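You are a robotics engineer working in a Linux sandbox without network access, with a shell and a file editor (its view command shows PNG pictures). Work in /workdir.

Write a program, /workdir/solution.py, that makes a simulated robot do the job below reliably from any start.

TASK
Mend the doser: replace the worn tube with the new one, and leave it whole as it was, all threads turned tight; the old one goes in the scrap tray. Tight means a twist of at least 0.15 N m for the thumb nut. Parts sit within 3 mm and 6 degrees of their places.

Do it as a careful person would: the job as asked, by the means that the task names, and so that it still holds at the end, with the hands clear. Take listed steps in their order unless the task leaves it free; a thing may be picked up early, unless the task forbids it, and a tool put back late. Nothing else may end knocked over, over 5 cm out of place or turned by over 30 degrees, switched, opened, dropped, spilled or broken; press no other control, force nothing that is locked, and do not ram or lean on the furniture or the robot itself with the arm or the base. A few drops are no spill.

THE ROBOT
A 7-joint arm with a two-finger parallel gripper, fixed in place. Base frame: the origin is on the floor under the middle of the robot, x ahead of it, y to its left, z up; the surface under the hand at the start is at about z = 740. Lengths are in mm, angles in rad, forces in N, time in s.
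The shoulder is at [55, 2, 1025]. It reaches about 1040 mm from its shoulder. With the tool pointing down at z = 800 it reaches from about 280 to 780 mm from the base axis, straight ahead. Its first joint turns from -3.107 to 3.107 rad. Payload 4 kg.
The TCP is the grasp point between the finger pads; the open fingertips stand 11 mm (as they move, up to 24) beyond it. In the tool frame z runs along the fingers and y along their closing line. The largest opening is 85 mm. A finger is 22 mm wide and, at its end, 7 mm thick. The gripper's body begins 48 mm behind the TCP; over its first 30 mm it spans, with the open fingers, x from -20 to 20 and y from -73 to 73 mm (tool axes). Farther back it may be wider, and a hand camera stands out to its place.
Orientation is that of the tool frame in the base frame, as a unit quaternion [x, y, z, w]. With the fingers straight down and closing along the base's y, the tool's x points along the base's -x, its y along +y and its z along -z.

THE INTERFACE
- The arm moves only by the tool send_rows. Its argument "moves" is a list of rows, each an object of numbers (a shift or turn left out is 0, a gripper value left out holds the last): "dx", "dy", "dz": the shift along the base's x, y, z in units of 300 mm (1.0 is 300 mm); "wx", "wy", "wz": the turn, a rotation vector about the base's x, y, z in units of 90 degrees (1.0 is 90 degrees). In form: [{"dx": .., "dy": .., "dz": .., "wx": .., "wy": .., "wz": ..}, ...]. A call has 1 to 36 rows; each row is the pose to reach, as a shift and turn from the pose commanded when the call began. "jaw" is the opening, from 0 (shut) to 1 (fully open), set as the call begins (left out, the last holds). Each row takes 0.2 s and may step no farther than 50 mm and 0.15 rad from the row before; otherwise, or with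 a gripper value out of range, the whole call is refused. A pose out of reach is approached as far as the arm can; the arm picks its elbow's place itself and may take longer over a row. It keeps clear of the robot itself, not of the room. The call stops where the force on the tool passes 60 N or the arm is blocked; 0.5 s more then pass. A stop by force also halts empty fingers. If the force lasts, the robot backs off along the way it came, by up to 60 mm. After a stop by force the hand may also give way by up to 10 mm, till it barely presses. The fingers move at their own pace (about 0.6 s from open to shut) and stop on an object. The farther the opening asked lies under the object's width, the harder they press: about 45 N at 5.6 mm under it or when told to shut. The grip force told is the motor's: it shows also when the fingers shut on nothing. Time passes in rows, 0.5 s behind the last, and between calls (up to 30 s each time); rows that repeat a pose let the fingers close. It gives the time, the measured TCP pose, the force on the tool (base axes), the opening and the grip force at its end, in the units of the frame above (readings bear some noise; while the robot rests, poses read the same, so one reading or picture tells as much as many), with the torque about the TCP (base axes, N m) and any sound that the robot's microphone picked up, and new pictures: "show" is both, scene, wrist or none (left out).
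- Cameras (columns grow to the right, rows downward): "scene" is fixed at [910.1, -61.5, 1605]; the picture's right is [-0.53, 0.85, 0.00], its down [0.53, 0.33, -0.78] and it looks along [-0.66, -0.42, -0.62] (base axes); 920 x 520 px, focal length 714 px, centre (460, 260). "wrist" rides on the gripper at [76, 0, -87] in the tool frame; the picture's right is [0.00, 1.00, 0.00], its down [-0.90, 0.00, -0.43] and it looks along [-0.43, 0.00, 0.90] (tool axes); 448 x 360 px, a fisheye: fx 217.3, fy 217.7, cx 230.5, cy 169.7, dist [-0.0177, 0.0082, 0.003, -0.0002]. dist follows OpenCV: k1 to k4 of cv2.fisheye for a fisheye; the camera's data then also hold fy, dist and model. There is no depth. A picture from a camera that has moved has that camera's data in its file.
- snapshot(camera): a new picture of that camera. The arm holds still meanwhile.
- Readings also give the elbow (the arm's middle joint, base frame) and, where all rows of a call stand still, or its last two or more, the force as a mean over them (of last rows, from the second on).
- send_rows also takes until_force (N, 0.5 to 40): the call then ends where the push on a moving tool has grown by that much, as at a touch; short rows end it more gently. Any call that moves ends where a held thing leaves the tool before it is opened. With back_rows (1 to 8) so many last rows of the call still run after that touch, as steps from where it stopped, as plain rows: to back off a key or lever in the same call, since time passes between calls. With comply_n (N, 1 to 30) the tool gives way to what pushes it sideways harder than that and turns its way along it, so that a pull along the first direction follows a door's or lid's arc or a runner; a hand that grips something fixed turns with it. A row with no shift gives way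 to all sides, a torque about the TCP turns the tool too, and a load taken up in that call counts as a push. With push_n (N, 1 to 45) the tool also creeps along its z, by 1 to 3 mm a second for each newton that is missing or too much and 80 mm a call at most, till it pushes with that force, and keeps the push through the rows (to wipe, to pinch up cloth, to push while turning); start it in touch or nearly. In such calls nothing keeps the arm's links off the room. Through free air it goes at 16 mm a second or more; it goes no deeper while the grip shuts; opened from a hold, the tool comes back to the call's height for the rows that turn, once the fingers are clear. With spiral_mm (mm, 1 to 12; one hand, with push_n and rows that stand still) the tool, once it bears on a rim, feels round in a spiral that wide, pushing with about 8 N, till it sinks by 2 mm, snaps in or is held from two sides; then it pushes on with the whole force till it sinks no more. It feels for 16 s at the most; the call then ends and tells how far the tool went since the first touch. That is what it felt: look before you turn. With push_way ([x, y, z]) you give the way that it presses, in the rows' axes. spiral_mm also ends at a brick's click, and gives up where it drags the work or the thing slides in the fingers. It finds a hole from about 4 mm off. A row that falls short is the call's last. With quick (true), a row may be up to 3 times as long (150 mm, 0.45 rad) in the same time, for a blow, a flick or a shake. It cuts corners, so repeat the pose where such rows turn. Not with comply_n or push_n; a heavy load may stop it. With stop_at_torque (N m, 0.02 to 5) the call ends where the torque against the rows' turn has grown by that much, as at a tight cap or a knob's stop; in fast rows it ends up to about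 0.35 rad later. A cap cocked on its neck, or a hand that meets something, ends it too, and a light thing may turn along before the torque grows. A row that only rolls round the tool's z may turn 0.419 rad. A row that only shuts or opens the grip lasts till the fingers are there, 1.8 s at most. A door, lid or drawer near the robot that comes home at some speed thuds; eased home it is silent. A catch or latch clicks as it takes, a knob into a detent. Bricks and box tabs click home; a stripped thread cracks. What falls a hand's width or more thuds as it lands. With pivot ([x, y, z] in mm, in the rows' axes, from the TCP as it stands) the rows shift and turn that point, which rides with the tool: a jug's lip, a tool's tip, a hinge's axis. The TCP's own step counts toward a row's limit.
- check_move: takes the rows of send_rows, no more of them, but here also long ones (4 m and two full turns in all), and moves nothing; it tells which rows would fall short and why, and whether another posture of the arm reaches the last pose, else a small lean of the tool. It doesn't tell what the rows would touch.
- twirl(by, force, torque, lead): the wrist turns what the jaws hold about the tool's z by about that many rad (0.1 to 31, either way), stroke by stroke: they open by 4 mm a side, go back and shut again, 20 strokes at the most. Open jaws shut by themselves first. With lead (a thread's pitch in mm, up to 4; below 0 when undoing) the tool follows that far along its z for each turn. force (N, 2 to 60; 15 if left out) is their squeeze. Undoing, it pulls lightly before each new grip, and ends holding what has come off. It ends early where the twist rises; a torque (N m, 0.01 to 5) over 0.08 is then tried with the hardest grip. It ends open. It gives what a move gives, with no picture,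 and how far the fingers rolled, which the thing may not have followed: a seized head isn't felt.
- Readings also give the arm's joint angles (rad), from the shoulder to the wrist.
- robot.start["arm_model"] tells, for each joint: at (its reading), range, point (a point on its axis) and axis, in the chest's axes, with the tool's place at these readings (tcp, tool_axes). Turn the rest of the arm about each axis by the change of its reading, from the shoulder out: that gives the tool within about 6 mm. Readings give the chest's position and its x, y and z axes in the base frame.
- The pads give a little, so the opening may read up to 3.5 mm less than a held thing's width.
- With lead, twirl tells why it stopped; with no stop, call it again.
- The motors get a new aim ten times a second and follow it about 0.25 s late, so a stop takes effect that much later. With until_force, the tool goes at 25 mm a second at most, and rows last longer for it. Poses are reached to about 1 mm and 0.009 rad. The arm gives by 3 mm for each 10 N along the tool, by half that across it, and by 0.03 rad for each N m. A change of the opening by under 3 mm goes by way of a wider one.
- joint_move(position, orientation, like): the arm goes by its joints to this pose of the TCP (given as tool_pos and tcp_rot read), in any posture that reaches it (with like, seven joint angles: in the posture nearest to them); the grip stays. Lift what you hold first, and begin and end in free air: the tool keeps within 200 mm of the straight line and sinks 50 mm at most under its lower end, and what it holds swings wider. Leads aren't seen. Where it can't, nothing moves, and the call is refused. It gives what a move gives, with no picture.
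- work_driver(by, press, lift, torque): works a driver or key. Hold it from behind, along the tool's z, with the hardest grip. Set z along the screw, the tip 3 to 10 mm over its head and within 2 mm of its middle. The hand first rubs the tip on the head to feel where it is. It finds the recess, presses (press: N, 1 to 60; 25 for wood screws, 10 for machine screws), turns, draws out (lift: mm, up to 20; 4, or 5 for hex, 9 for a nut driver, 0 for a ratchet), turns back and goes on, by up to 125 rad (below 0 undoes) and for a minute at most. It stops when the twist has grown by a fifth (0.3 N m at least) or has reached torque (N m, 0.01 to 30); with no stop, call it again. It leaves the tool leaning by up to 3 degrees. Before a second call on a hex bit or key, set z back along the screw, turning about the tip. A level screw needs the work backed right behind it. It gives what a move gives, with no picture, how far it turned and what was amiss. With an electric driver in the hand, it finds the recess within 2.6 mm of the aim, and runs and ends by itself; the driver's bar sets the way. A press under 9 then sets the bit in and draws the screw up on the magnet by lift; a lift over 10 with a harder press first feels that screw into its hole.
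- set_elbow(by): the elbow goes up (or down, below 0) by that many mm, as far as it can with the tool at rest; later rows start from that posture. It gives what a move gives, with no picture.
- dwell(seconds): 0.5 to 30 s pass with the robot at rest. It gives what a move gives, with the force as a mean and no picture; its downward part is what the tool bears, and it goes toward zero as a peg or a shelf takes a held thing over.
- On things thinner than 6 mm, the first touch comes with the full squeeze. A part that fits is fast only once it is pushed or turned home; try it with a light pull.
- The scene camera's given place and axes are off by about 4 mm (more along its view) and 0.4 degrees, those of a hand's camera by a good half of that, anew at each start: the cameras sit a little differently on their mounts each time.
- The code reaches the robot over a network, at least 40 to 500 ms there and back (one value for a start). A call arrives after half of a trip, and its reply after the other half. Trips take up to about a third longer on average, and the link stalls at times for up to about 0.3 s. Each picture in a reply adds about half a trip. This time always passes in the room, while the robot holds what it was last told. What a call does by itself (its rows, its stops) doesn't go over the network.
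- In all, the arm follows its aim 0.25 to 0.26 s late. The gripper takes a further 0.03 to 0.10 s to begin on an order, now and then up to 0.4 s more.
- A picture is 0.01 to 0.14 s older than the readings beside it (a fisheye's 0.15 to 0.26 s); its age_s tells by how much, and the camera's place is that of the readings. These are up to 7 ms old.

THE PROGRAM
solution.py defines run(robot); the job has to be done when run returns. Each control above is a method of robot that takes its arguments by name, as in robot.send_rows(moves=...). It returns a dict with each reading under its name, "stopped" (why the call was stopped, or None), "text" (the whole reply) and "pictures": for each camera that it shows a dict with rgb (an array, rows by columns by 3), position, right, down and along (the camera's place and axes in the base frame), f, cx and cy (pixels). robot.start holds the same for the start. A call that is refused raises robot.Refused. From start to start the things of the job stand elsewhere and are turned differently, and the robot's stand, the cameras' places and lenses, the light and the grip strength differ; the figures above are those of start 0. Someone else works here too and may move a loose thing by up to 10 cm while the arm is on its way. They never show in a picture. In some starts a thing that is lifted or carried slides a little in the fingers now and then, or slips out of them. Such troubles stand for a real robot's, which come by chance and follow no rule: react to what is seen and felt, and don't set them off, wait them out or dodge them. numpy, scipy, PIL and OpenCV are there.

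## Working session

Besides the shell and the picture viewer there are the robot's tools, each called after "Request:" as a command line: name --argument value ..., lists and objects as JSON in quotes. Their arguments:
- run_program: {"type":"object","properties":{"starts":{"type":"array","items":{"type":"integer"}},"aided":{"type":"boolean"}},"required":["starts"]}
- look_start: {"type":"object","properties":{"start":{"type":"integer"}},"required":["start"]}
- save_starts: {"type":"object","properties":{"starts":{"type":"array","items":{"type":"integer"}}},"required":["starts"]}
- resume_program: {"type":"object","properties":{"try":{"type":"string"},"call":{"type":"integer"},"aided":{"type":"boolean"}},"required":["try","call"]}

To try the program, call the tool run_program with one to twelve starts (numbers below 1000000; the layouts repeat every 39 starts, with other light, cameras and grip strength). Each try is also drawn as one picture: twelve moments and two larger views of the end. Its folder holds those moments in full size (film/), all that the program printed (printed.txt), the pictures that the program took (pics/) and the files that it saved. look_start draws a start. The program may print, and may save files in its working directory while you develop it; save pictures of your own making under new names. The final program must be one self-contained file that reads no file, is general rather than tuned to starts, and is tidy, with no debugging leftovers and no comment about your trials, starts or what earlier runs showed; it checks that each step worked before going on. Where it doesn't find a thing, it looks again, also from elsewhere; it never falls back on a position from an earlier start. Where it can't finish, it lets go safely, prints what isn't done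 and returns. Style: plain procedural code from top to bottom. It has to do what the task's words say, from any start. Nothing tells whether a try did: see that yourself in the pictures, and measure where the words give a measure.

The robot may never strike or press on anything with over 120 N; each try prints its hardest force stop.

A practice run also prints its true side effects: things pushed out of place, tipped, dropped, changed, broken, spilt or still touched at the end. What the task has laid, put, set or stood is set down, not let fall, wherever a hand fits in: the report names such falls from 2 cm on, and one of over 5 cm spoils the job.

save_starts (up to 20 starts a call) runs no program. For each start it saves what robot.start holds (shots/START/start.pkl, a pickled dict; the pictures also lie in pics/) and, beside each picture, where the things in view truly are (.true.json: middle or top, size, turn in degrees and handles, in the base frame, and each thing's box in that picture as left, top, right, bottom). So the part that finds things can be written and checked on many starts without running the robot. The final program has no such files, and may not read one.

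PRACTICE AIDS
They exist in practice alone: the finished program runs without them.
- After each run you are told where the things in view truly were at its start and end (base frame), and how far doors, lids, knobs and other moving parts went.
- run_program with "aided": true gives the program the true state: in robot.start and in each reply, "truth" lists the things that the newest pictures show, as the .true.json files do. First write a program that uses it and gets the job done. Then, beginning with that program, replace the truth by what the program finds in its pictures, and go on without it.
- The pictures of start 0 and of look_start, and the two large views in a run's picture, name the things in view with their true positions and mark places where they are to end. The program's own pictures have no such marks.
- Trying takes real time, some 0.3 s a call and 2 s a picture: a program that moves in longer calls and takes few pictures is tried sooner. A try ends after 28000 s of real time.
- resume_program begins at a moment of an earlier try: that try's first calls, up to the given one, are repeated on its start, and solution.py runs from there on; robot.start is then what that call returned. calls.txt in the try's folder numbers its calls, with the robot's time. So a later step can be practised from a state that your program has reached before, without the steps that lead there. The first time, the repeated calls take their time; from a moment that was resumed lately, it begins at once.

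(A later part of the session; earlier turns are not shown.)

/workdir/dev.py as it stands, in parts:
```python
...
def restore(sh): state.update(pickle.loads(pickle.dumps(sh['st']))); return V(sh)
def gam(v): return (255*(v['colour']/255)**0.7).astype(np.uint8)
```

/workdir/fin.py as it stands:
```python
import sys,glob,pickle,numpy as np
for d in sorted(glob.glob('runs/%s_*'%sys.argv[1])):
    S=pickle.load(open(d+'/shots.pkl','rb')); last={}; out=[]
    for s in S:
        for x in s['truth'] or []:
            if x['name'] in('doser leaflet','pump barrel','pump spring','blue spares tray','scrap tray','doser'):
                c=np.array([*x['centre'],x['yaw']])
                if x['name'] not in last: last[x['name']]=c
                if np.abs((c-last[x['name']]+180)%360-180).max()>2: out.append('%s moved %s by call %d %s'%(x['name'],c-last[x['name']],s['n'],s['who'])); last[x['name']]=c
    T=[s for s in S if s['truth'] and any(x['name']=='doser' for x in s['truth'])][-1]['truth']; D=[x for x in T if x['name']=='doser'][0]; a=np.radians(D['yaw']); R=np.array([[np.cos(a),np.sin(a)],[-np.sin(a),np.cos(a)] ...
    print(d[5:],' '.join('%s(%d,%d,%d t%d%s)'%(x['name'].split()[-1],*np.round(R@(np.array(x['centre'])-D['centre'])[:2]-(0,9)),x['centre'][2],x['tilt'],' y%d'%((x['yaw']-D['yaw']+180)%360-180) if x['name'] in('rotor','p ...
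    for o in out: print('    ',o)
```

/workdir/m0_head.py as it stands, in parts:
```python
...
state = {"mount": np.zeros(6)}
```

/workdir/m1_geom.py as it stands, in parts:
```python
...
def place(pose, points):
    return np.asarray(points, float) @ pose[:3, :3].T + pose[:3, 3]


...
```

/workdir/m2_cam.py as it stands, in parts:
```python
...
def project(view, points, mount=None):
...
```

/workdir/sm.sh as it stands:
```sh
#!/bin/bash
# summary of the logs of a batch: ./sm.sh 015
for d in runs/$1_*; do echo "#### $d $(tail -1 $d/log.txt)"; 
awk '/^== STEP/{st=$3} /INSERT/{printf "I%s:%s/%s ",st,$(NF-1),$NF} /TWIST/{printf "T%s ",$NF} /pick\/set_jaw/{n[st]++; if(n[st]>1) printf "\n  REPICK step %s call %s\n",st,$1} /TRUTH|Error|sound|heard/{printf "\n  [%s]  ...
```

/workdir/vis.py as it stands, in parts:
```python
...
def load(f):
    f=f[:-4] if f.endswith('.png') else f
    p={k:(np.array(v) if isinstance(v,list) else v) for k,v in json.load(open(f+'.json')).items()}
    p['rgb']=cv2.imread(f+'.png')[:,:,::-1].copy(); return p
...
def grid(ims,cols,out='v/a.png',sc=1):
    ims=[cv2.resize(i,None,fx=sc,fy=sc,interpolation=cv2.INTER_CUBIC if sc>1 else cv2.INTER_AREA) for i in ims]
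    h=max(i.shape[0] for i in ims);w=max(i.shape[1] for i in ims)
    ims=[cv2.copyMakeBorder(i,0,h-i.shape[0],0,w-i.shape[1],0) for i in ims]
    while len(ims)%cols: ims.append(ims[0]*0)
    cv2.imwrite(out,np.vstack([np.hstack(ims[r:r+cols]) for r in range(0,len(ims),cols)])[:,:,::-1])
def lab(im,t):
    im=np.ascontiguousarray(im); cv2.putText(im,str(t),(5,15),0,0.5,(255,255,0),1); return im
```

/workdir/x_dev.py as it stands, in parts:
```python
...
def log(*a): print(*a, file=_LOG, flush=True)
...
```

Request:
run_program --starts '[234,267,271,259,246,270,245,243]' --aided true

```text
start 234: the program ran to its end; ended at 1373 s after 330 calls; force stops 0; side effects: none; picture: runs/016_start234/film.png
truly, at the start (base frame, mm): doser middle [59.0, -646.0, 784.0], turned 153.0 degrees; new tube middle [-149.0, -622.0, 754.0], turned -167.0 degrees; rotor middle [55.0, -654.0, 800.0], turned 153.0 degrees; pump cover middle [55.0, -654.0, 826.0], turned 153.0 degrees; roller middle [74.0, -663.0, 802.0], turned 153.0 degrees; roller middle [36.0, -644.0, 802.0], turned 153.0 degrees; thumb nut middle [108.0, -681.0, 827.0], turned 153.0 degrees; thumb nut middle [2.0, -626.0, 827.0], turned 153.0 degrees; worn tube middle [63.0, -638.0, 800.0], turned 153.0 degrees; scrap top [351.0, -653.0, 744.0], turned 178.0 degrees; pump barrel middle [0.0, -310.0, 791.0], turned -173.0 degrees; scrap tray middle [351.0, -653.0, 752.0], turned 178.0 degrees
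truly, at the end (base frame, mm): doser middle [59.0, -645.0, 784.0], turned 153.0 degrees; new tube middle [63.0, -638.0, 800.0], turned 153.0 degrees; rotor middle [56.0, -653.0, 800.0], turned 153.0 degrees; pump cover middle [56.0, -654.0, 826.0], turned 153.0 degrees; roller middle [74.0, -663.0, 804.0], turned 147.0 degrees; roller middle [37.0, -644.0, 802.0], turned 141.0 degrees; thumb nut middle [109.0, -680.0, 827.0], turned 157.0 degrees; thumb nut middle [2.0, -626.0, 827.0], turned 144.0 degrees; worn tube middle [353.0, -656.0, 754.0], turned 179.0 degrees; scrap top [351.0, -653.0, 744.0], turned 178.0 degrees; doser leaflet middle [128.0, -900.0, 873.0], turned -177.0 degrees; scrap tray middle [351.0, -653.0, 752.0], turned 178.0 degrees; blue spares tray middle [-149.0, -621.0, 744.0], turned -167.0 degrees

start 267: the program ran to its end; ended at 1257 s after 259 calls; force stops 0; side effects: none; picture: runs/016_start267/film.png
truly, at the start (base frame, mm): doser middle [447.0, -572.0, 784.0], turned -170.0 degrees; new tube middle [241.0, -685.0, 754.0], turned -159.0 degrees; rotor middle [448.0, -581.0, 800.0], turned -170.0 degrees; pump cover middle [448.0, -581.0, 826.0], turned -170.0 degrees; roller middle [469.0, -577.0, 802.0], turned -170.0 degrees; roller middle [428.0, -584.0, 802.0], turned -170.0 degrees; thumb nut middle [507.0, -570.0, 827.0], turned -170.0 degrees; thumb nut middle [389.0, -591.0, 827.0], turned -170.0 degrees; worn tube middle [445.0, -564.0, 800.0], turned -170.0 degrees; scrap top [538.0, -350.0, 744.0], turned -146.0 degrees; pump barrel middle [148.0, -361.0, 791.0], turned -128.0 degrees; pump spring middle [35.0, -530.0, 758.0], turned -123.0 degrees; blue spares tray middle [241.0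, -684.0, 744.0], turned -159.0 degrees
truly, at the end (base frame, mm): doser middle [448.0, -567.0, 784.0], turned -166.0 degrees; new tube middle [446.0, -559.0, 800.0], turned -166.0 degrees; rotor middle [450.0, -575.0, 800.0], turned -166.0 degrees; pump cover middle [451.0, -576.0, 826.0], turned -166.0 degrees; roller middle [470.0, -570.0, 802.0], turned -166.0 degrees; roller middle [429.0, -580.0, 802.0], turned -166.0 degrees; thumb nut middle [509.0, -561.0, 827.0], turned 22.0 degrees; thumb nut middle [392.0, -590.0, 827.0], turned -155.0 degrees; worn tube middle [539.0, -352.0, 754.0], turned -146.0 degrees; scrap top [538.0, -350.0, 744.0], turned -146.0 degrees; doser leaflet middle [646.0, -705.0, 873.0], turned -137.0 degrees; scrap tray middle [538.0, -350.0, 752.0], turned -146.0 degrees; blue spares tray middle [241.0, -684.0, 744.0], turned -159.0 degrees

start 271: the program ran to its end; ended at 1260 s after 309 calls; force stops 0; side effects: none; picture: runs/016_start271/film.png
truly, at the start (base frame, mm): doser middle [94.0, -590.0, 784.0], turned 164.0 degrees; new tube middle [13.0, -821.0, 750.0], turned 90.0 degrees; rotor middle [91.0, -599.0, 800.0], turned 164.0 degrees; pump cover middle [91.0, -599.0, 826.0], turned 164.0 degrees; roller middle [112.0, -605.0, 802.0], turned 164.0 degrees; roller middle [71.0, -593.0, 802.0], turned 164.0 degrees; thumb nut middle [149.0, -615.0, 827.0], turned 164.0 degrees; thumb nut middle [34.0, -582.0, 827.0], turned 164.0 degrees; worn tube middle [96.0, -582.0, 800.0], turned 164.0 degrees; scrap top [299.0, -771.0, 744.0], turned 177.0 degrees; pump barrel middle [-50.0, -460.0, 791.0], turned -173.0 degrees; scrap tray middle [299.0, -771.0, 752.0], turned 177.0 degrees
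truly, at the end (base frame, mm): doser middle [94.0, -591.0, 784.0], turned 165.0 degrees; new tube middle [95.0, -583.0, 800.0], turned 165.0 degrees; rotor middle [91.0, -600.0, 800.0], turned 166.0 degrees; pump cover middle [91.0, -600.0, 826.0], turned 165.0 degrees; roller middle [111.0, -605.0, 802.0], turned 165.0 degrees; roller middle [70.0, -595.0, 802.0], turned 161.0 degrees; thumb nut middle [149.0, -615.0, 827.0], turned 157.0 degrees; thumb nut middle [34.0, -583.0, 827.0], turned 163.0 degrees; worn tube middle [289.0, -755.0, 754.0], turned 178.0 degrees; scrap top [299.0, -771.0, 744.0], turned 177.0 degrees; pump barrel middle [-50.0, -460.0, 791.0], turned -173.0 degrees; scrap tray middle [299.0, -771.0, 752.0], turned 177.0 degrees

start 259: the program ran to its end; ended at 1302 s after 443 calls; force stops 0; side effects: none; picture: runs/016_start259/film.png
truly, at the start (base frame, mm): doser middle [107.0, -512.0, 784.0], turned -159.0 degrees; new tube middle [-104.0, -580.0, 757.0], turned -167.0 degrees; rotor middle [110.0, -521.0, 800.0], turned -159.0 degrees; pump cover middle [110.0, -521.0, 826.0], turned -159.0 degrees; roller middle [130.0, -513.0, 802.0], turned -159.0 degrees; roller middle [90.0, -528.0, 802.0], turned -159.0 degrees; thumb nut middle [166.0, -499.0, 827.0], turned -159.0 degrees; thumb nut middle [54.0, -542.0, 827.0], turned -159.0 degrees; worn tube middle [104.0, -505.0, 800.0], turned -159.0 degrees; scrap top [337.0, -583.0, 744.0], turned 176.0 degrees; scrap tray middle [337.0, -583.0, 752.0], turned 176.0 degrees
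truly, at the end (base frame, mm): doser middle [107.0, -513.0, 784.0], turned -159.0 degrees; new tube middle [104.0, -505.0, 800.0], turned -159.0 degrees; rotor middle [110.0, -521.0, 800.0], turned -161.0 degrees; pump cover middle [110.0, -522.0, 826.0], turned -159.0 degrees; roller middle [130.0, -514.0, 802.0], turned -160.0 degrees; roller middle [91.0, -528.0, 802.0], turned 170.0 degrees; thumb nut middle [20.0, -678.0, 749.0], turned 34.0 degrees; thumb nut middle [175.0, -664.0, 749.0], turned 158.0 degrees; worn tube middle [336.0, -580.0, 754.0], turned -4.0 degrees; scrap top [337.0, -583.0, 744.0], turned 176.0 degrees; doser leaflet middle [112.0, -908.0, 873.0], turned 180.0 degrees; scrap tray middle [337.0, -583.0, 752.0], turned 176.0 degrees; blue spares tray middle [-129.0, -590.0, 744.0], turned -180.0 degrees
Stopped: the first nut would not go where it belongs.
Not done: install the first nut, install the second nut.

start 246: the program ran to its end; ended at 1447 s after 372 calls; force stops 0; side effects: none; picture: runs/016_start246/film.png
truly, at the start (base frame, mm): doser middle [115.0, -544.0, 784.0], turned -165.0 degrees; new tube middle [-159.0, -703.0, 754.0], turned 175.0 degrees; rotor middle [118.0, -553.0, 800.0], turned -165.0 degrees; pump cover middle [118.0, -553.0, 826.0], turned -165.0 degrees; roller middle [138.0, -547.0, 802.0], turned -165.0 degrees; roller middle [97.0, -559.0, 802.0], turned -165.0 degrees; thumb nut middle [176.0, -537.0, 827.0], turned -165.0 degrees; thumb nut middle [60.0, -569.0, 827.0], turned -165.0 degrees; worn tube middle [113.0, -536.0, 800.0], turned -165.0 degrees; scrap top [185.0, -756.0, 744.0], turned -176.0 degrees; pump barrel middle [0.0, -410.0, 791.0], turned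 -173.0 degrees
truly, at the end (base frame, mm): doser middle [116.0, -545.0, 784.0], turned -165.0 degrees; new tube middle [113.0, -538.0, 800.0], turned -165.0 degrees; rotor middle [118.0, -554.0, 800.0], turned -164.0 degrees; pump cover middle [119.0, -555.0, 826.0], turned -165.0 degrees; roller middle [138.0, -548.0, 802.0], turned -165.0 degrees; roller middle [98.0, -560.0, 802.0], turned -158.0 degrees; thumb nut middle [176.0, -538.0, 827.0], turned -163.0 degrees; thumb nut middle [60.0, -570.0, 827.0], turned -49.0 degrees; worn tube middle [184.0, -758.0, 754.0], turned -177.0 degrees; scrap top [185.0, -756.0, 744.0], turned -176.0 degrees; pump barrel middle [0.0, -410.0, 791.0], turned -173.0 degrees; scrap tray middle [185.0, -756.0, 752.0], turned -176.0 degrees

start 270: the program ran to its end; ended at 1385 s after 380 calls; force stops 0; side effects: none; picture: runs/016_start270/film.png
truly, at the start (base frame, mm): doser middle [478.0, -518.0, 784.0], turned -174.0 degrees; new tube middle [295.0, -622.0, 754.0], turned -75.0 degrees; rotor middle [479.0, -527.0, 800.0], turned -174.0 degrees; pump cover middle [479.0, -527.0, 826.0], turned -174.0 degrees; roller middle [499.0, -524.0, 802.0], turned -174.0 degrees; roller middle [458.0, -529.0, 802.0], turned -174.0 degrees; thumb nut middle [538.0, -520.0, 827.0], turned -174.0 degrees; thumb nut middle [419.0, -533.0, 827.0], turned -174.0 degrees; worn tube middle [477.0, -510.0, 800.0], turned -174.0 degrees; scrap top [595.0, -339.0, 744.0], turned -139.0 degrees; scrap tray middle [595.0, -339.0, 752.0], turned -139.0 degrees; teal t-shirt middle [823.0, -212.0, 784.0], its own corners (two of the hem, then the upper outer ends) [[751.0, -151.0, 743.0], [843.0, -206.0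, 742.0], [675.0, -246.0, 752.0], [817.0, -121.0, 741.0]], the middle of its top edge [879.0, -312.0, 745.0], 12% lying open; pump barrel middle [148.0, -361.0, 791.0], turned -128.0 degrees
truly, at the end (base frame, mm): doser middle [478.0, -518.0, 784.0], turned -174.0 degrees; new tube middle [477.0, -509.0, 800.0], turned -174.0 degrees; rotor middle [478.0, -527.0, 800.0], turned -176.0 degrees; pump cover middle [479.0, -526.0, 826.0], turned -174.0 degrees; roller middle [499.0, -525.0, 802.0], turned -174.0 degrees; roller middle [458.0, -528.0, 802.0], turned -175.0 degrees; thumb nut middle [538.0, -521.0, 827.0], turned -165.0 degrees; thumb nut middle [419.0, -533.0, 827.0], turned 180.0 degrees; worn tube middle [597.0, -336.0, 754.0], turned -139.0 degrees; scrap top [595.0, -339.0, 744.0], turned -139.0 degrees; doser leaflet middle [636.0, -707.0, 873.0], turned -135.0 degrees; scrap tray middle [595.0, -339.0, 752.0], turned -139.0 degrees; blue spares tray middle [275.0, -616.0, 744.0], turned -140.0 degrees

start 245: the program ran to its end; ended at 1209 s after 269 calls; force stops 0; side effects: none; picture: runs/016_start245/film.png
truly, at the start (base frame, mm): doser middle [653.0, -74.0, 784.0], turned -28.0 degrees; new tube middle [649.0, -316.0, 754.0], turned 154.0 degrees; rotor middle [657.0, -66.0, 800.0], turned -28.0 degrees; pump cover middle [657.0, -66.0, 826.0], turned -28.0 degrees; roller middle [638.0, -56.0, 802.0], turned -28.0 degrees; roller middle [675.0, -76.0, 802.0], turned -28.0 degrees; thumb nut middle [604.0, -38.0, 827.0], turned -28.0 degrees; thumb nut middle [710.0, -95.0, 827.0], turned -28.0 degrees; worn tube middle [649.0, -81.0, 800.0], turned -28.0 degrees; scrap top [672.0, 172.0, 744.0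], turned -85.0 degrees; pump spring middle [350.0, -350.0, 758.0], turned -78.0 degrees; pump barrel middle [310.0, -150.0, 791.0], turned -83.0 degrees; blue spares tray middle [661.0, -310.0, 744.0], turned -68.0 degrees
truly, at the end (base frame, mm): doser middle [654.0, -75.0, 784.0], turned -28.0 degrees; new tube middle [650.0, -82.0, 800.0], turned -28.0 degrees; rotor middle [658.0, -67.0, 800.0], turned -28.0 degrees; pump cover middle [658.0, -67.0, 826.0], turned -28.0 degrees; roller middle [640.0, -57.0, 802.0], turned -28.0 degrees; roller middle [676.0, -76.0, 802.0], turned -29.0 degrees; thumb nut middle [605.0, -39.0, 827.0], turned -34.0 degrees; thumb nut middle [711.0, -95.0, 827.0], turned -40.0 degrees; worn tube middle [662.0, 176.0, 754.0], turned 95.0 degrees; scrap top [672.0, 172.0, 744.0], turned -85.0 degrees; doser leaflet middle [900.0, -50.0, 873.0], turned -90.0 degrees; scrap tray middle [672.0, 172.0, 752.0], turned -85.0 degrees; pump barrel middle [310.0, -150.0, 791.0], turned -83.0 degrees; blue spares tray middle [661.0, -310.0, 744.0], turned -68.0 degrees

start 243: the program ran to its end; ended at 1191 s after 248 calls; force stops 0; side effects: none; picture: runs/016_start243/film.png
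truly, at the start (base frame, mm): doser middle [447.0, -514.0, 784.0], turned -103.0 degrees; new tube middle [269.0, -673.0, 756.0], turned -179.0 degrees; rotor middle [456.0, -516.0, 800.0], turned -103.0 degrees; pump cover middle [456.0, -516.0, 826.0], turned -103.0 degrees; roller middle [460.0, -495.0, 802.0], turned -103.0 degrees; roller middle [451.0, -536.0, 802.0], turned -103.0 degrees; thumb nut middle [469.0, -457.0, 827.0], turned -103.0 degrees; thumb nut middle [442.0, -574.0, 827.0], turned -103.0 degrees; worn tube middle [439.0, -512.0, 800.0], turned -103.0 degrees; scrap top [630.0, -380.0, 744.0], turned -121.0 degrees; scrap tray middle [630.0, -380.0, 752.0], turned -121.0 degrees; pump barrel middle [148.0, -361.0, 791.0], turned -128.0 degrees
truly, at the end (base frame, mm): doser middle [447.0, -514.0, 784.0], turned -104.0 degrees; new tube middle [439.0, -512.0, 800.0], turned -104.0 degrees; rotor middle [456.0, -516.0, 800.0], turned -105.0 degrees; pump cover middle [457.0, -516.0, 826.0], turned -104.0 degrees; roller middle [462.0, -496.0, 802.0], turned -104.0 degrees; roller middle [451.0, -535.0, 802.0], turned -104.0 degrees; thumb nut middle [470.0, -457.0, 827.0], turned -107.0 degrees; thumb nut middle [442.0, -574.0, 827.0], turned -116.0 degrees; worn tube middle [632.0, -380.0, 754.0], turned -121.0 degrees; scrap top [630.0, -380.0, 744.0], turned -121.0 degrees; scrap tray middle [630.0, -380.0, 752.0], turned -121.0 degrees; doser leaflet middle [646.0, -709.0, 873.0], turned -135.0 degrees; pump barrel middle [148.0, -361.0, 791.0], turned -128.0 degrees; blue spares tray middle [242.0, -652.0, 744.0], turned -127.0 degrees
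```

```bash
cd /workdir; ./sm.sh 016 | cut -c1-420; python3 fin.py 016
```

```text
#### runs/016_start234 real 1451
I6:0/-0.4 I7:0/-1.3 I8:0/3.1 I8:1/1.5 
  REPICK step 8 call 195
I8:0/0.4 
  REPICK step 8 call 213
I8:0/14.6 I8:1/14.8 I8:2/14.8 I8:3/15.7 I8:4/1.4 
  REPICK step 8 call 253
I8:0/10.9 I8:1/-3.0 I9:0/0.9 I10:0/-1.2 T-0.04] I11:0/-1.8 T-0.07] 
#### runs/016_start243 real 1278
I6:0/-0.5 I7:0/0.8 I8:0/3.6 I8:1/3.2 I8:2/1.0 I9:0/0.2 I10:0/-0.4 T0.05] I11:0/0.6 T-0.01] 
#### runs/016_start245 real 1290
  REPICK step 6 call 145
I6:0/8.2 I6:1/-0.5 I7:0/0.9 I8:0/0.3 I9:0/-0.0 
  [10]    TRUTH [('thumb nut', [452.0, -108.0, 749.0], -120.0, 0), ('thumb nut', [434.0, -199.0, 749.0], -134.0, 0)]
  [10]    TRUTH [('thumb nut', [452.0, -108.0, 749.0], -120.0, 0), ('thumb nut', [434.0, -199.0, 749.0], -134.0, 0)]
I10:0/0.5 T0.02] I11:0/1.1 T0.03] 
#### runs/016_start246 real 1507
I6:0/7.7 I6:1/1.1 I7:0/2.5 I7:1/2.4 I7:2/2.5 I7:3/19.4 I7:4/2.4 I7:5/19.5 I7:6/2.0 I8:0/18.8 I8:1/18.9 I8:2/5.8 I8:3/18.6 I8:4/1.1 I9:0/0.2 I10:0/-2.5 T-0.07] I11:0/0.4 T0.0] 
#### runs/016_start259 real 1190
  [1] 60 park/set_down t546 [18.5, -675.2, 808.0] F [1 0 1] w 0.0 q3 -0.1 q7 -0.0 stopped in row 16: the held thing left the tool; the commanded pose is now the measured one 
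  [1]    TRUTH [('thumb nut', [18.0, -675.0, 749.0], 102.0, 0), ('thumb nut', [150.0, -670.0, 749.0], 141.0, 0)]
  [1]    TRUTH [('thumb nut', [18.0, -675.0, 749.0], 102.0, 0), ('thumb nut', [150.0, -670.0, 749.0], 141.0, 0)]
  REPICK step 1 call 91
I6:0/-1.3 I7:0/3.4 I7:1/2.7 I7:2/2.9 I7:3/-1.3 I8:0/-0.4 I9:0/0.1 
  REPICK step 10 call 282
  REPICK step 10 call 297
  REPICK step 10 call 312
  REPICK step 10 call 327
  REPICK step 10 call 342
  REPICK step 10 call 357
  REPICK step 10 call 372
  REPICK step 10 call 388
  REPICK step 10 call 403
  REPICK step 10 call 418
  REPICK step 10 call 433
#### runs/016_start267 real 1378
I6:0/-0.8 I7:0/16.9 I7:1/16.9 I7:2/-0.4 I8:0/1.5 I9:0/-0.3 I10:0/0.5 T0.04] I11:0/-1.2 T-0.1] 
#### runs/016_start270 real 1429
I6:0/2.3 I6:1/5.8 I6:2/5.5 I6:3/16.8 I6:4/5.1 I6:5/18.3 I6:6/4.2 I6:7/4.5 I6:8/16.6 I6:9/2.4 I6:10/3.2 I6:11/2.6 
  REPICK step 6 call 236
I6:0/0.5 I7:0/18.2 I7:1/18.3 I7:2/4.8 I7:3/1.4 I8:0/1.1 I9:0/-0.1 I10:0/0.5 T-0.03] I11:0/5.1 I11:1/1.1 T-0.02] 
#### runs/016_start271 real 1328
  REPICK step 6 call 182
I6:0/-2.2 I7:0/1.1 I8:0/0.5 I9:0/0.4 I10:0/5.0 I10:1/5.2 I10:2/5.1 I10:3/0.8 T0.03] I11:0/1.3 T-0.16] 
016_start234 tube(0,-17,800 t0 y0) rotor(-1,-1,800 t0 y0) cover(-1,0,826 t0 y0) roller(-22,0,804 t0) roller(20,0,802 t0) nut(-60,-1,827 t0) nut(59,0,827 t0)
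016_start243 tube(0,-17,800 t0 y0) rotor(0,0,800 t0 y-1) cover(0,1,826 t0 y0) roller(-21,1,802 t0) roller(19,0,802 t0) nut(-61,0,827 t0) nut(59,1,827 t0)
016_start245 tube(0,-17,800 t0 y0) rotor(0,0,800 t0 y0) cover(0,0,826 t0 y0) roller(-21,0,802 t0) roller(20,0,802 t0) nut(-60,0,827 t0) nut(60,0,827 t0)
016_start246 tube(1,-17,800 t0 y0) rotor(0,0,800 t0 y1) cover(0,1,826 t0 y0) roller(-20,0,802 t0) roller(21,1,802 t0) nut(-60,0,827 t0) nut(61,1,827 t0)
016_start259 tube(0,-18,800 t0 y0) rotor(0,0,800 t0 y-2) cover(0,0,826 t0 y0) roller(-21,0,802 t0) roller(20,-1,802 t0) nut(140,114,749 t0) nut(-9,156,749 t0)
016_start267 tube(0,-17,800 t0 y0) rotor(0,-1,800 t0 y0) cover(-1,0,826 t0 y0) roller(-21,-1,802 t0) roller(22,-1,802 t0) nut(-61,0,827 t0) nut(60,0,827 t0)
     doser moved [1. 3. 0. 2.] by call 55 pick/look
016_start270 tube(0,-18,800 t0 y0) rotor(1,0,800 t0 y-2) cover(0,-1,826 t0 y0) roller(-20,0,802 t0) roller(21,-1,802 t0) nut(-59,0,827 t0) nut(60,0,827 t0)
016_start271 tube(1,-17,800 t0 y0) rotor(1,0,800 t0 y1) cover(1,0,826 t0 y0) roller(-20,0,802 t0) roller(22,1,802 t0) nut(-59,0,827 t0) nut(60,-1,827 t0)
```

```bash
cd /workdir && cat > lg.sh <<'EOF'
#!/bin/bash
# ./lg.sh run from to
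awk -v a=$2 -v b=$3 '/^[0-9]+ /{n=$1} n>=a&&n<=b' runs/$1/log.txt | sed -e 's/ q3 [-0-9.]*//' -e 's/  */ /g' -e 's/\[ /[/g' -e 's/ yaw 0.0 tilt 0//' -e 's/install\///' | cut -c1-${4:-200}
EOF
chmod +x lg.sh; ./lg.sh 016_start259 260 284
```

```text
260 pick/reach_for/set_jaw t926 [110.2, -519.8, 875.8] F [0 -1 0] w 40.4 q7 0.4 
261 pick/reach_for/approach/travel t929 [148.6, -664.0, 803.6] F [1 1 0] w 40.4 q7 0.3 
262 pick/reach_for/approach/look wrist
 fit first nut 0.97 [149.8 -669.9 740. ] d [0.2 -0.1 0. ] [0. 0. 0.2] err [-0.2 0.1 0. ]
263 pick/reach_for/settle t931 [148.5, -664.1, 789.5] F [1 0 0] w 40.4 q7 0.3 
264 pick/reach_for/settle t932 [149.5, -664.7, 789.7] F [0 0 0] w 40.4 q7 0.3 
265 pick/reach_for/settle t932 [149.3, -663.8, 789.8] F [0 0 0] w 40.4 q7 0.3 
266 pick/reach_for/lower t935 [149.2, -663.7, 769.1] F [0 0 0] w 40.4 q7 0.3 
267 pick/set_jaw t936 [149.2, -663.8, 769.3] F [0 0 0] w 24.5 q7 0.3 
268 pick/look wrist
 fit first nut 0.80 [149.3 -669.9 740.1] d [-0.6 -0. 0.1] [0. 0. 0.] err [-0.7 0.1 0.1]
269 pick t938 [149.1, -663.6, 783.9] F [0 0 0] w 24.5 q7 0.3 
spot cover [325. -328.] spare 27
spot first nut [175. -664.] spare 18
270 park/set_down/travel t943 [181.4, -663.2, 879.4] F [0 0 0] w 24.5 q7 -1.4 
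271 park/set_down/look wrist
 fit first nut 0.81 [175.1 -664.4 848.6] d [-0.2 -0.3 -1.5] [0. 0. 0.] err [0.1 0.6 -1.4]
272 park/set_down t948 [181.3, -663.2, 782.4] F [1 1 0] w 24.0 q7 -1.4 
273 park/set_down/lower t953 [181.3, -663.6, 767.4] F [-1 0 0] w 24.0 q7 -1.4 stopped in row 18: force 
274 park/set_down/let_go/set_jaw t954 [181.3, -663.6, 767.4] F [0 0 1] w 40.3 q7 -1.4 
275 park/set_down/let_go t955 [181.0, -663.3, 797.9] F [0 0 1] w 40.3 q7 -1.4 
276 park/set_down/look wrist
 fit first nut 0.91 [174.7 -664.9 740. ] d [-0.6 -0.6 0. ] [0. 0. 1.9] err [-1.3 0.1 0. ]
277 pick/reach_for/set_jaw t956 [181.1, -663.2, 797.0] F [0 0 0] w 40.3 q7 -1.4 
278 pick/reach_for/approach/travel t962 [174.1, -658.7, 804.9] F [0 0 0] w 40.3 q7 0.2 
279 pick/reach_for/approach/look wrist
 fit first nut 0.88 [175.4 -664.7 740. ] d [0.7 0.2 0. ] [0. 0. 1.3] err [-0.6 0.3 0. ]
280 pick/reach_for/settle t964 [173.9, -659.1, 789.0] F [0 0 0] w 40.3 q7 0.2 
281 pick/reach_for/lower t967 [175.0, -659.2, 769.0] F [1 0 0] w 40.3 q7 0.2 
282 pick/set_jaw t968 [175.0, -659.2, 769.3] F [0 -1 0] w 24.4 q7 0.2 
283 pick/look wrist
 fit first nut 0.85 [175.1 -664.7 740. ] d [-0.7 0. 0. ] [0. 0. 0.] err [-0.9 0.3 0. ] yaw 0.0 tilt 1
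284 pick t970 [174.3, -659.2, 783.1] F [0 1 -1] w 24.4 q7 0.2 
spot cover [325. -328.] spare 27
spot first nut [175. -664.] spare 18
```

```bash
cd /workdir && ./lg.sh 016_start234 160 212
```

```text
160 look wrist
 fit doser 0.75 [54.7 -652.5 740. ] d [0.1 -0. 0. ] [0. 0. 0.] err [-0.3 1.5 0. ] yaw 2.8 tilt 0
 fit first roller 0.83 [37.4 -642.8 793.7] d [1.4 0.1 0.7] [0. 0. 0.] err [0.4 0.2 1.2]
== STEP 8 second roller install after call 160
161 pick/reach_for/set_jaw t733 [36.5, -642.2, 851.8] F [0 0 1] w 31.9 q7 1.2 
162 pick/reach_for/approach/travel t737 [282.1, -461.0, 806.4] F [0 0 0] w 31.9 q7 0.2 
163 pick/reach_for/approach/look wrist
 fit second roller 0.85 [282.7 -460.7 740. ] d [-0.3 0.3 0. ] [0. 0. -0.2] err [-0.3 1.3 0.5]
164 pick/reach_for/settle t739 [282.1, -461.0, 792.3] F [0 0 -1] w 31.9 q7 0.2 
165 pick/reach_for/settle t740 [283.1, -460.3, 792.3] F [0 -1 0] w 31.9 q7 0.2 
166 pick/reach_for/lower t743 [284.3, -460.4, 770.9] F [1 0 -1] w 31.9 q7 0.2 
167 pick/set_jaw t744 [284.2, -460.5, 770.9] F [0 1 0] w 24.9 q7 0.2 
168 pick/look wrist
 fit second roller 0.82 [284.2 -460.5 740. ] d [0.2 -0.4 0. ] [0. 0. 0.] err [0.2 0.5 -0.5]
169 pick t747 [283.6, -460.6, 793.4] F [0 0 -1] w 24.9 q7 0.2 
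170 insert/approach/travel t751 [73.0, -662.1, 857.2] F [-1 -1 0] w 24.9 q7 1.1 
171 insert/approach/look wrist
 fit doser 0.72 [54.7 -652.5 740. ] d [-0. 0.1 0. ] [0. 0. -0.1] err [-0.3 1.5 0. ] yaw 2.6 tilt 0
 fit second roller 0.65 [73.3 -661.7 826.1] d [0.3 0.3 -0.3] [0. 0. 0.] err [-0.7 0.3 -0.4]
172 insert/settle t753 [73.4, -662.1, 846.3] F [1 0 0] w 24.9 q7 1.1 
173 insert/lower t758 [73.6, -663.0, 827.6] F [1 1 2] w 24.9 q7 1.1 stopped in row 23: force 
174 insert/lower t760 [73.3, -663.1, 827.4] F [0 -1 0] w 24.9 q7 1.1 stopped in row 7: force 
175 insert/lower t763 [73.3, -663.2, 827.2] F [0 2 9] w 24.9 q7 1.1 
INSERT second roller 0 3.1
176 insert t765 [73.5, -662.8, 845.5] F [0 1 -1] w 24.9 q7 1.1 
177 insert/settle t766 [72.0, -661.7, 846.8] F [0 -1 -1] w 24.9 q7 1.1 
178 insert/settle t767 [73.4, -662.3, 846.1] F [0 0 0] w 24.9 q7 1.1 
179 insert/settle t768 [71.9, -661.6, 846.2] F [0 0 0] w 24.9 q7 1.1 
180 insert/settle t769 [72.6, -662.8, 846.2] F [0 0 0] w 24.9 q7 1.1 
181 insert/lower t775 [72.7, -662.8, 826.5] F [0 0 1] w 24.9 q7 1.1 stopped in row 24: force 
182 insert/lower t777 [72.6, -663.2, 826.4] F [-2 0 1] w 24.9 q7 1.1 stopped in row 7: force 
183 insert/lower t779 [71.4, -663.2, 825.6] F [0 0 10] w 24.9 q7 1.1 
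INSERT second roller 1 1.5
184 let_go/set_jaw t781 [71.4, -663.2, 825.2] F [0 0 0] w 31.7 q7 1.1 
185 let_go t782 [72.1, -661.2, 849.9] F [0 0 -1] w 31.7 q7 1.1 
186 look wrist
 fit doser 0.72 [54.7 -652.7 740. ] d [-0. -0.3 0. ] [0. 0. -0.] err [-0.3 1.3 0. ] yaw 1.6 tilt 0
 fit second roller 0.78 [72.6 -663. 795.9] d [-0.8 -0.6 2.9] [0. 0. 0.] err [-0.4 1. 0.4] yaw 0.0 tilt 5
187 pick/reach_for/set_jaw t784 [72.1, -661.2, 849.5] F [0 0 1] w 31.7 q7 1.1 
188 pick/reach_for/approach/travel t785 [73.4, -661.8, 859.7] F [0 -1 0] w 31.7 q7 1.1 
189 pick/reach_for/approach/look wrist
 fit doser 0.69 [54.6 -652.4 740. ] d [-0.1 0.3 0. ] [0. 0. -0.] err [-0.4 1.6 0. ] yaw 1.6 tilt 0
 fit second roller 0.78 [70.8 -662. 793. ] d [-2.4 0.1 0. ] [0. 0. 0.] err [-2.2 2. -2.5] yaw 0.0 tilt 5
190 pick/reach_for/settle t787 [71.4, -661.6, 844.6] F [0 -1 0] w 31.7 q7 1.1 
191 pick/reach_for/settle t788 [70.4, -662.9, 844.4] F [0 0 1] w 31.7 q7 1.1 
192 pick/reach_for/settle t789 [71.1, -661.3, 844.3] F [0 0 1] w 31.7 q7 1.1 
193 pick/reach_for/settle t790 [71.0, -661.4, 844.1] F [0 -1 -1] w 31.7 q7 1.1 
194 pick/reach_for/lower t794 [71.1, -662.2, 823.9] F [0 1 1] w 31.7 q7 1.1 
195 pick/set_jaw t795 [71.1, -662.4, 824.3] F [0 0 1] w 24.6 q7 1.1 
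196 pick/look wrist
 fit second roller 0.67 [70.6 -661.7 793. ] d [-0. 0.7 -0. ] [0. 0. 0.] err [-2.3 1.4 -2.5] yaw 0.0 tilt 6
197 pick t797 [71.3, -662.5, 846.2] F [0 1 1] w 24.6 q7 1.1 
198 insert/approach/travel t799 [74.3, -663.4, 856.1] F [1 1 0] w 24.6 q7 1.1 
199 insert/approach/look wrist
 fit doser 0.76 [54.4 -652.6 740. ] d [-0.3 -0.2 0. ] [0. 0. -0.] err [-0.6 1.4 0. ] yaw 2.6 tilt 0
 fit second roller 0.57 [73.8 -662.9 824.5] d [-0.1 -0.2 -0.3] [0. 0. 0.] err [-2.2 2.2 -2. ] yaw 0.0 tilt 6
200 insert/settle t801 [73.9, -663.5, 846.4] F [0 0 0] w 24.6 q7 1.1 
201 insert/settle t802 [73.2, -663.0, 846.8] F [-1 1 0] w 24.6 q7 1.1 
202 insert/lower t806 [71.7, -662.5, 836.2] F [-2 0 0] w 24.6 q7 1.1 stopped in row 14: force 
203 insert/lower t810 [71.7, -662.3, 825.0] F [-1 1 1] w 24.6 q7 1.1 stopped in row 16: force 
INSERT second roller 0 0.4
204 let_go/set_jaw t811 [72.8, -662.3, 825.0] F [0 0 0] w 31.7 q7 1.1 
205 let_go t813 [72.3, -662.1, 854.3] F [0 1 0] w 31.7 q7 1.1 
206 look wrist
 fit doser 0.73 [54.7 -652.5 740. ] d [0.3 0.1 0. ] [0. 0. 0.] err [-0.3 1.5 0. ] yaw 0.6 tilt 0
 fit second roller 0.80 [72.9 -662.1 795.5] d [-0.4 0. 2.5] [0. 0. 0.] err [-1.1 0.9 0. ] yaw 0.0 tilt 6
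207 pick/reach_for/set_jaw t814 [72.3, -662.1, 854.2] F [0 1 0] w 31.7 q7 1.1 
208 pick/reach_for/approach/travel t816 [74.5, -662.6, 859.8] F [-1 0 0] w 31.7 q7 1.1 
209 pick/reach_for/approach/look wrist
 fit doser 0.72 [54.5 -652.7 740. ] d [-0.2 -0.2 0. ] [0. 0. -0.] err [-0.5 1.3 0. ] yaw 0.6 tilt 0
 fit second roller 0.67 [71.3 -661.5 793. ] d [-1.8 0.8 0. ] [0. 0. 0.] err [-2.7 1.5 -2.5] yaw 0.0 tilt 6
210 pick/reach_for/settle t818 [72.1, -661.9, 843.7] F [0 1 0] w 31.7 q7 1.1 
211 pick/reach_for/settle t819 [71.2, -661.5, 844.1] F [1 1 0] w 31.7 q7 1.1 
212 pick/reach_for/lower t822 [71.5, -661.5, 823.5] F [0 1 0] w 31.7 q7 1.1 
```

```bash
cd /workdir && cat vis.py | head -40; cat > rel.py <<'EOF'
import sys,glob,pickle,numpy as np
# python3 rel.py run from to : true places relative to the doser at each picture
S=pickle.load(open('runs/%s/shots.pkl'%sys.argv[1],'rb'))
for s in S:
    if not int(sys.argv[2])<=s['n']<=int(sys.argv[3]): continue
    T=s['truth']; D=[x for x in T if x['name']=='doser']
    if not D: continue
    D=D[0]; a=np.radians(D['yaw']); R=np.array([[np.cos(a),np.sin(a)],[-np.sin(a),np.cos(a)]])
    print(s['n'],' '.join('%s(%.1f,%.1f,%d t%d y%d)'%(x['name'].split()[-1],*(R@(np.array(x['centre'])-D['centre'])[:2]-(0,9)),x['centre'][2],x['tilt'],(x['yaw']-D['yaw']+180)%360-180) for x in T if x['name'] in('rotor','roller','new tube') and x['centre'][2]>780))
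if len(sys.argv)>4:
    for x in T: print(x)
EOF
python3 rel.py 016_start234 140 275; python3 -c "
import json
for x in json.load(open('shots/0/pics/000_scene.true.json')): print(x)" 2>&1 | cut -c1-200
```

```text
import numpy as np, cv2, json
def load(f):
    f=f[:-4] if f.endswith('.png') else f
    p={k:(np.array(v) if isinstance(v,list) else v) for k,v in json.load(open(f+'.json')).items()}
    p['rgb']=cv2.imread(f+'.png')[:,:,::-1].copy(); return p
def proj(p,X):
    v=(X-p['position'])@np.array([p['right'],p['down'],p['along']]).T
    if p.get('model')=='fisheye':
        r=np.hypot(v[...,0],v[...,1])+1e-9; t=np.arctan2(r,v[...,2]); k=p['dist']
        s=t*(1+k[0]*t**2+k[1]*t**4+k[2]*t**6+k[3]*t**8)/r
    else: s=1/v[...,2]
    return np.stack([p['cx']+p['f']*s*v[...,0],p['cy']+p.get('fy',p['f'])*s*v[...,1]],-1)
def ortho(p,c,a,z,xr,yr,s=4,grid=10):
    xs=np.arange(xr[0],xr[1],1/s); ys=np.arange(yr[1],yr[0],-1/s)
    X,Y=np.meshgrid(xs,ys)
    W=np.stack([c[0]+X*np.cos(a)-Y*np.sin(a),c[1]+X*np.sin(a)+Y*np.cos(a),X*0+z],-1)
    uv=proj(p,W).astype(np.float32)
    im=cv2.remap(p['rgb'][:,:,::-1].copy(),uv[...,0],uv[...,1],cv2.INTER_CUBIC)
    im=(255*(im/255.)**0.6).astype(np.uint8)
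    if grid:
        for x in range(int(np.ceil(xr[0]/grid))*grid,xr[1],grid):
            for y in range(int(np.ceil(yr[0]/grid))*grid,yr[1],grid):
                cv2.circle(im,(int((x-xr[0])*s),int((yr[1]-y)*s)),1,(0,255,0) if x%50 or y%50 else (0,0,255),-1)
    return im
import pickle,glob
def data(pat='runs/012_*'):
    return {int(d.split('start')[-1]):pickle.load(open(d+'/shots.pkl','rb')) for d in sorted(glob.glob(pat))}
def grid(ims,cols,out='v/a.png',sc=1):
    ims=[cv2.resize(i,None,fx=sc,fy=sc,interpolation=cv2.INTER_CUBIC if sc>1 else cv2.INTER_AREA) for i in ims]
    h=max(i.shape[0] for i in ims);w=max(i.shape[1] for i in ims)
    ims=[cv2.copyMakeBorder(i,0,h-i.shape[0],0,w-i.shape[1],0) for i in ims]
    while len(ims)%cols: ims.append(ims[0]*0)
    cv2.imwrite(out,np.vstack([np.hstack(ims[r:r+cols]) for r in range(0,len(ims),cols)])[:,:,::-1])
def lab(im,t):
    im=np.ascontiguousarray(im); cv2.putText(im,str(t),(5,15),0,0.5,(255,255,0),1); return im
144 tube(1.0,-17.5,800 t0 y0) rotor(-0.1,-0.1,800 t0 y0)
147 tube(1.0,-17.5,800 t0 y0) rotor(-0.1,-0.1,800 t0 y0)
152 tube(1.0,-17.5,800 t0 y0) rotor(-0.1,-0.1,800 t0 y0)
155 tube(1.0,-17.5,800 t0 y0) rotor(-0.1,-0.1,800 t0 y0) roller(20.9,0.6,836 t0 y-16)
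160 tube(1.0,-17.5,800 t0 y0) rotor(-0.5,0.8,800 t0 y-3) roller(20.5,-0.8,802 t0 y-15)
163 tube(1.0,-17.5,800 t0 y0) rotor(-0.5,0.8,800 t0 y-3) roller(20.5,-0.8,802 t0 y-15)
168 tube(1.0,-17.5,800 t0 y0) rotor(-0.5,0.8,800 t0 y-3) roller(20.5,-0.8,802 t0 y-15)
171 tube(1.0,-17.5,800 t0 y0) rotor(-0.5,0.8,800 t0 y-3) roller(-21.1,-0.7,836 t0 y-1) roller(20.5,-0.8,802 t0 y-15)
186 tube(1.0,-17.5,800 t0 y0) rotor(-0.1,-0.1,800 t0 y-2) roller(-20.6,0.7,805 t5 y-1) roller(21.4,-0.3,802 t0 y-14)
189 tube(1.0,-17.5,800 t0 y0) rotor(-0.1,-0.1,800 t0 y-2) roller(-20.6,0.7,805 t5 y-1) roller(21.4,-0.3,802 t0 y-14)
196 tube(0.1,-17.9,800 t0 y0) rotor(0.4,-0.9,800 t0 y-1) roller(-20.2,-0.2,805 t6 y-2) roller(20.5,-0.8,803 t0 y-13)
199 tube(0.1,-17.9,800 t0 y0) rotor(-0.1,-0.1,800 t0 y-3) roller(-23.8,0.2,836 t6 y-2) roller(21.0,-1.7,802 t0 y-14)
206 tube(0.1,-17.9,800 t0 y0) rotor(-0.1,-0.1,800 t0 y-1) roller(-21.1,-0.7,805 t6 y-2) roller(20.5,-0.8,802 t0 y-12)
209 tube(0.1,-17.9,800 t0 y0) rotor(-0.1,-0.1,800 t0 y-1) roller(-21.1,-0.7,805 t6 y-2) roller(20.5,-0.8,802 t0 y-12)
214 tube(0.1,-17.9,800 t0 y0) rotor(0.4,-0.9,800 t0 y0) roller(-21.1,-0.7,805 t5 y-3) roller(20.5,-0.8,802 t0 y-11)
217 tube(0.1,-17.9,800 t0 y0) rotor(-0.1,-0.1,800 t0 y0) roller(-23.8,0.2,838 t5 y-4) roller(20.5,-0.8,802 t0 y-11)
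235 tube(0.1,-17.9,800 t0 y0) rotor(-0.1,-0.1,800 t0 y-1) roller(-23.3,-0.7,838 t4 y-3) roller(20.5,-0.8,802 t0 y-12)
246 tube(0.1,-17.9,800 t0 y0) rotor(-0.1,-0.1,800 t0 y0) roller(-20.2,-0.2,805 t6 y-4) roller(20.5,-0.8,802 t0 y-11)
249 tube(0.1,-17.9,800 t0 y0) rotor(-0.1,-0.1,800 t0 y0) roller(-20.2,-0.2,805 t6 y-4) roller(20.5,-0.8,802 t0 y-11)
254 tube(0.1,-17.9,800 t0 y-1) rotor(-0.1,-0.1,800 t0 y1) roller(-21.1,-0.7,805 t6 y-5) roller(20.5,-0.8,803 t0 y-11)
257 tube(0.1,-17.9,800 t0 y-1) rotor(-0.1,-0.1,800 t0 y1) roller(-23.8,0.2,836 t6 y-5) roller(20.5,-0.8,802 t0 y-11)
271 tube(0.1,-17.9,800 t0 y0) rotor(-0.1,-0.1,800 t0 y0) roller(-21.1,-0.7,805 t6 y-6) roller(20.5,-0.8,802 t0 y-12)
274 tube(0.1,-17.9,800 t0 y0) rotor(-0.1,-0.1,800 t0 y0) roller(-21.1,-0.7,805 t6 y-6) roller(20.5,-0.8,802 t0 y-12)
time_s
things
```

```bash
cd /workdir && cat > t.py <<'EOF'
from dev import *
s=S('016_start234')
ims=[]
for n,nm in ((144,'doser'),(160,'doser'),(186,'doser'),(206,'doser'),(163,'second roller'),(168,'second roller')):
    v=restore(s[n]); p=state['poses'][nm]; c=project(v,place(p,(0,0,60 if nm=='doser' else 10)))
    im=cv2.getRectSubPix(gam(v),(170,130),(float(c[0]),float(c[1]))); ims.append(lab(cv2.resize(im,None,fx=3,fy=3,interpolation=cv2.INTER_CUBIC),n))
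grid(ims,3)
EOF
python3 t.py
```

```text
(no output)
```

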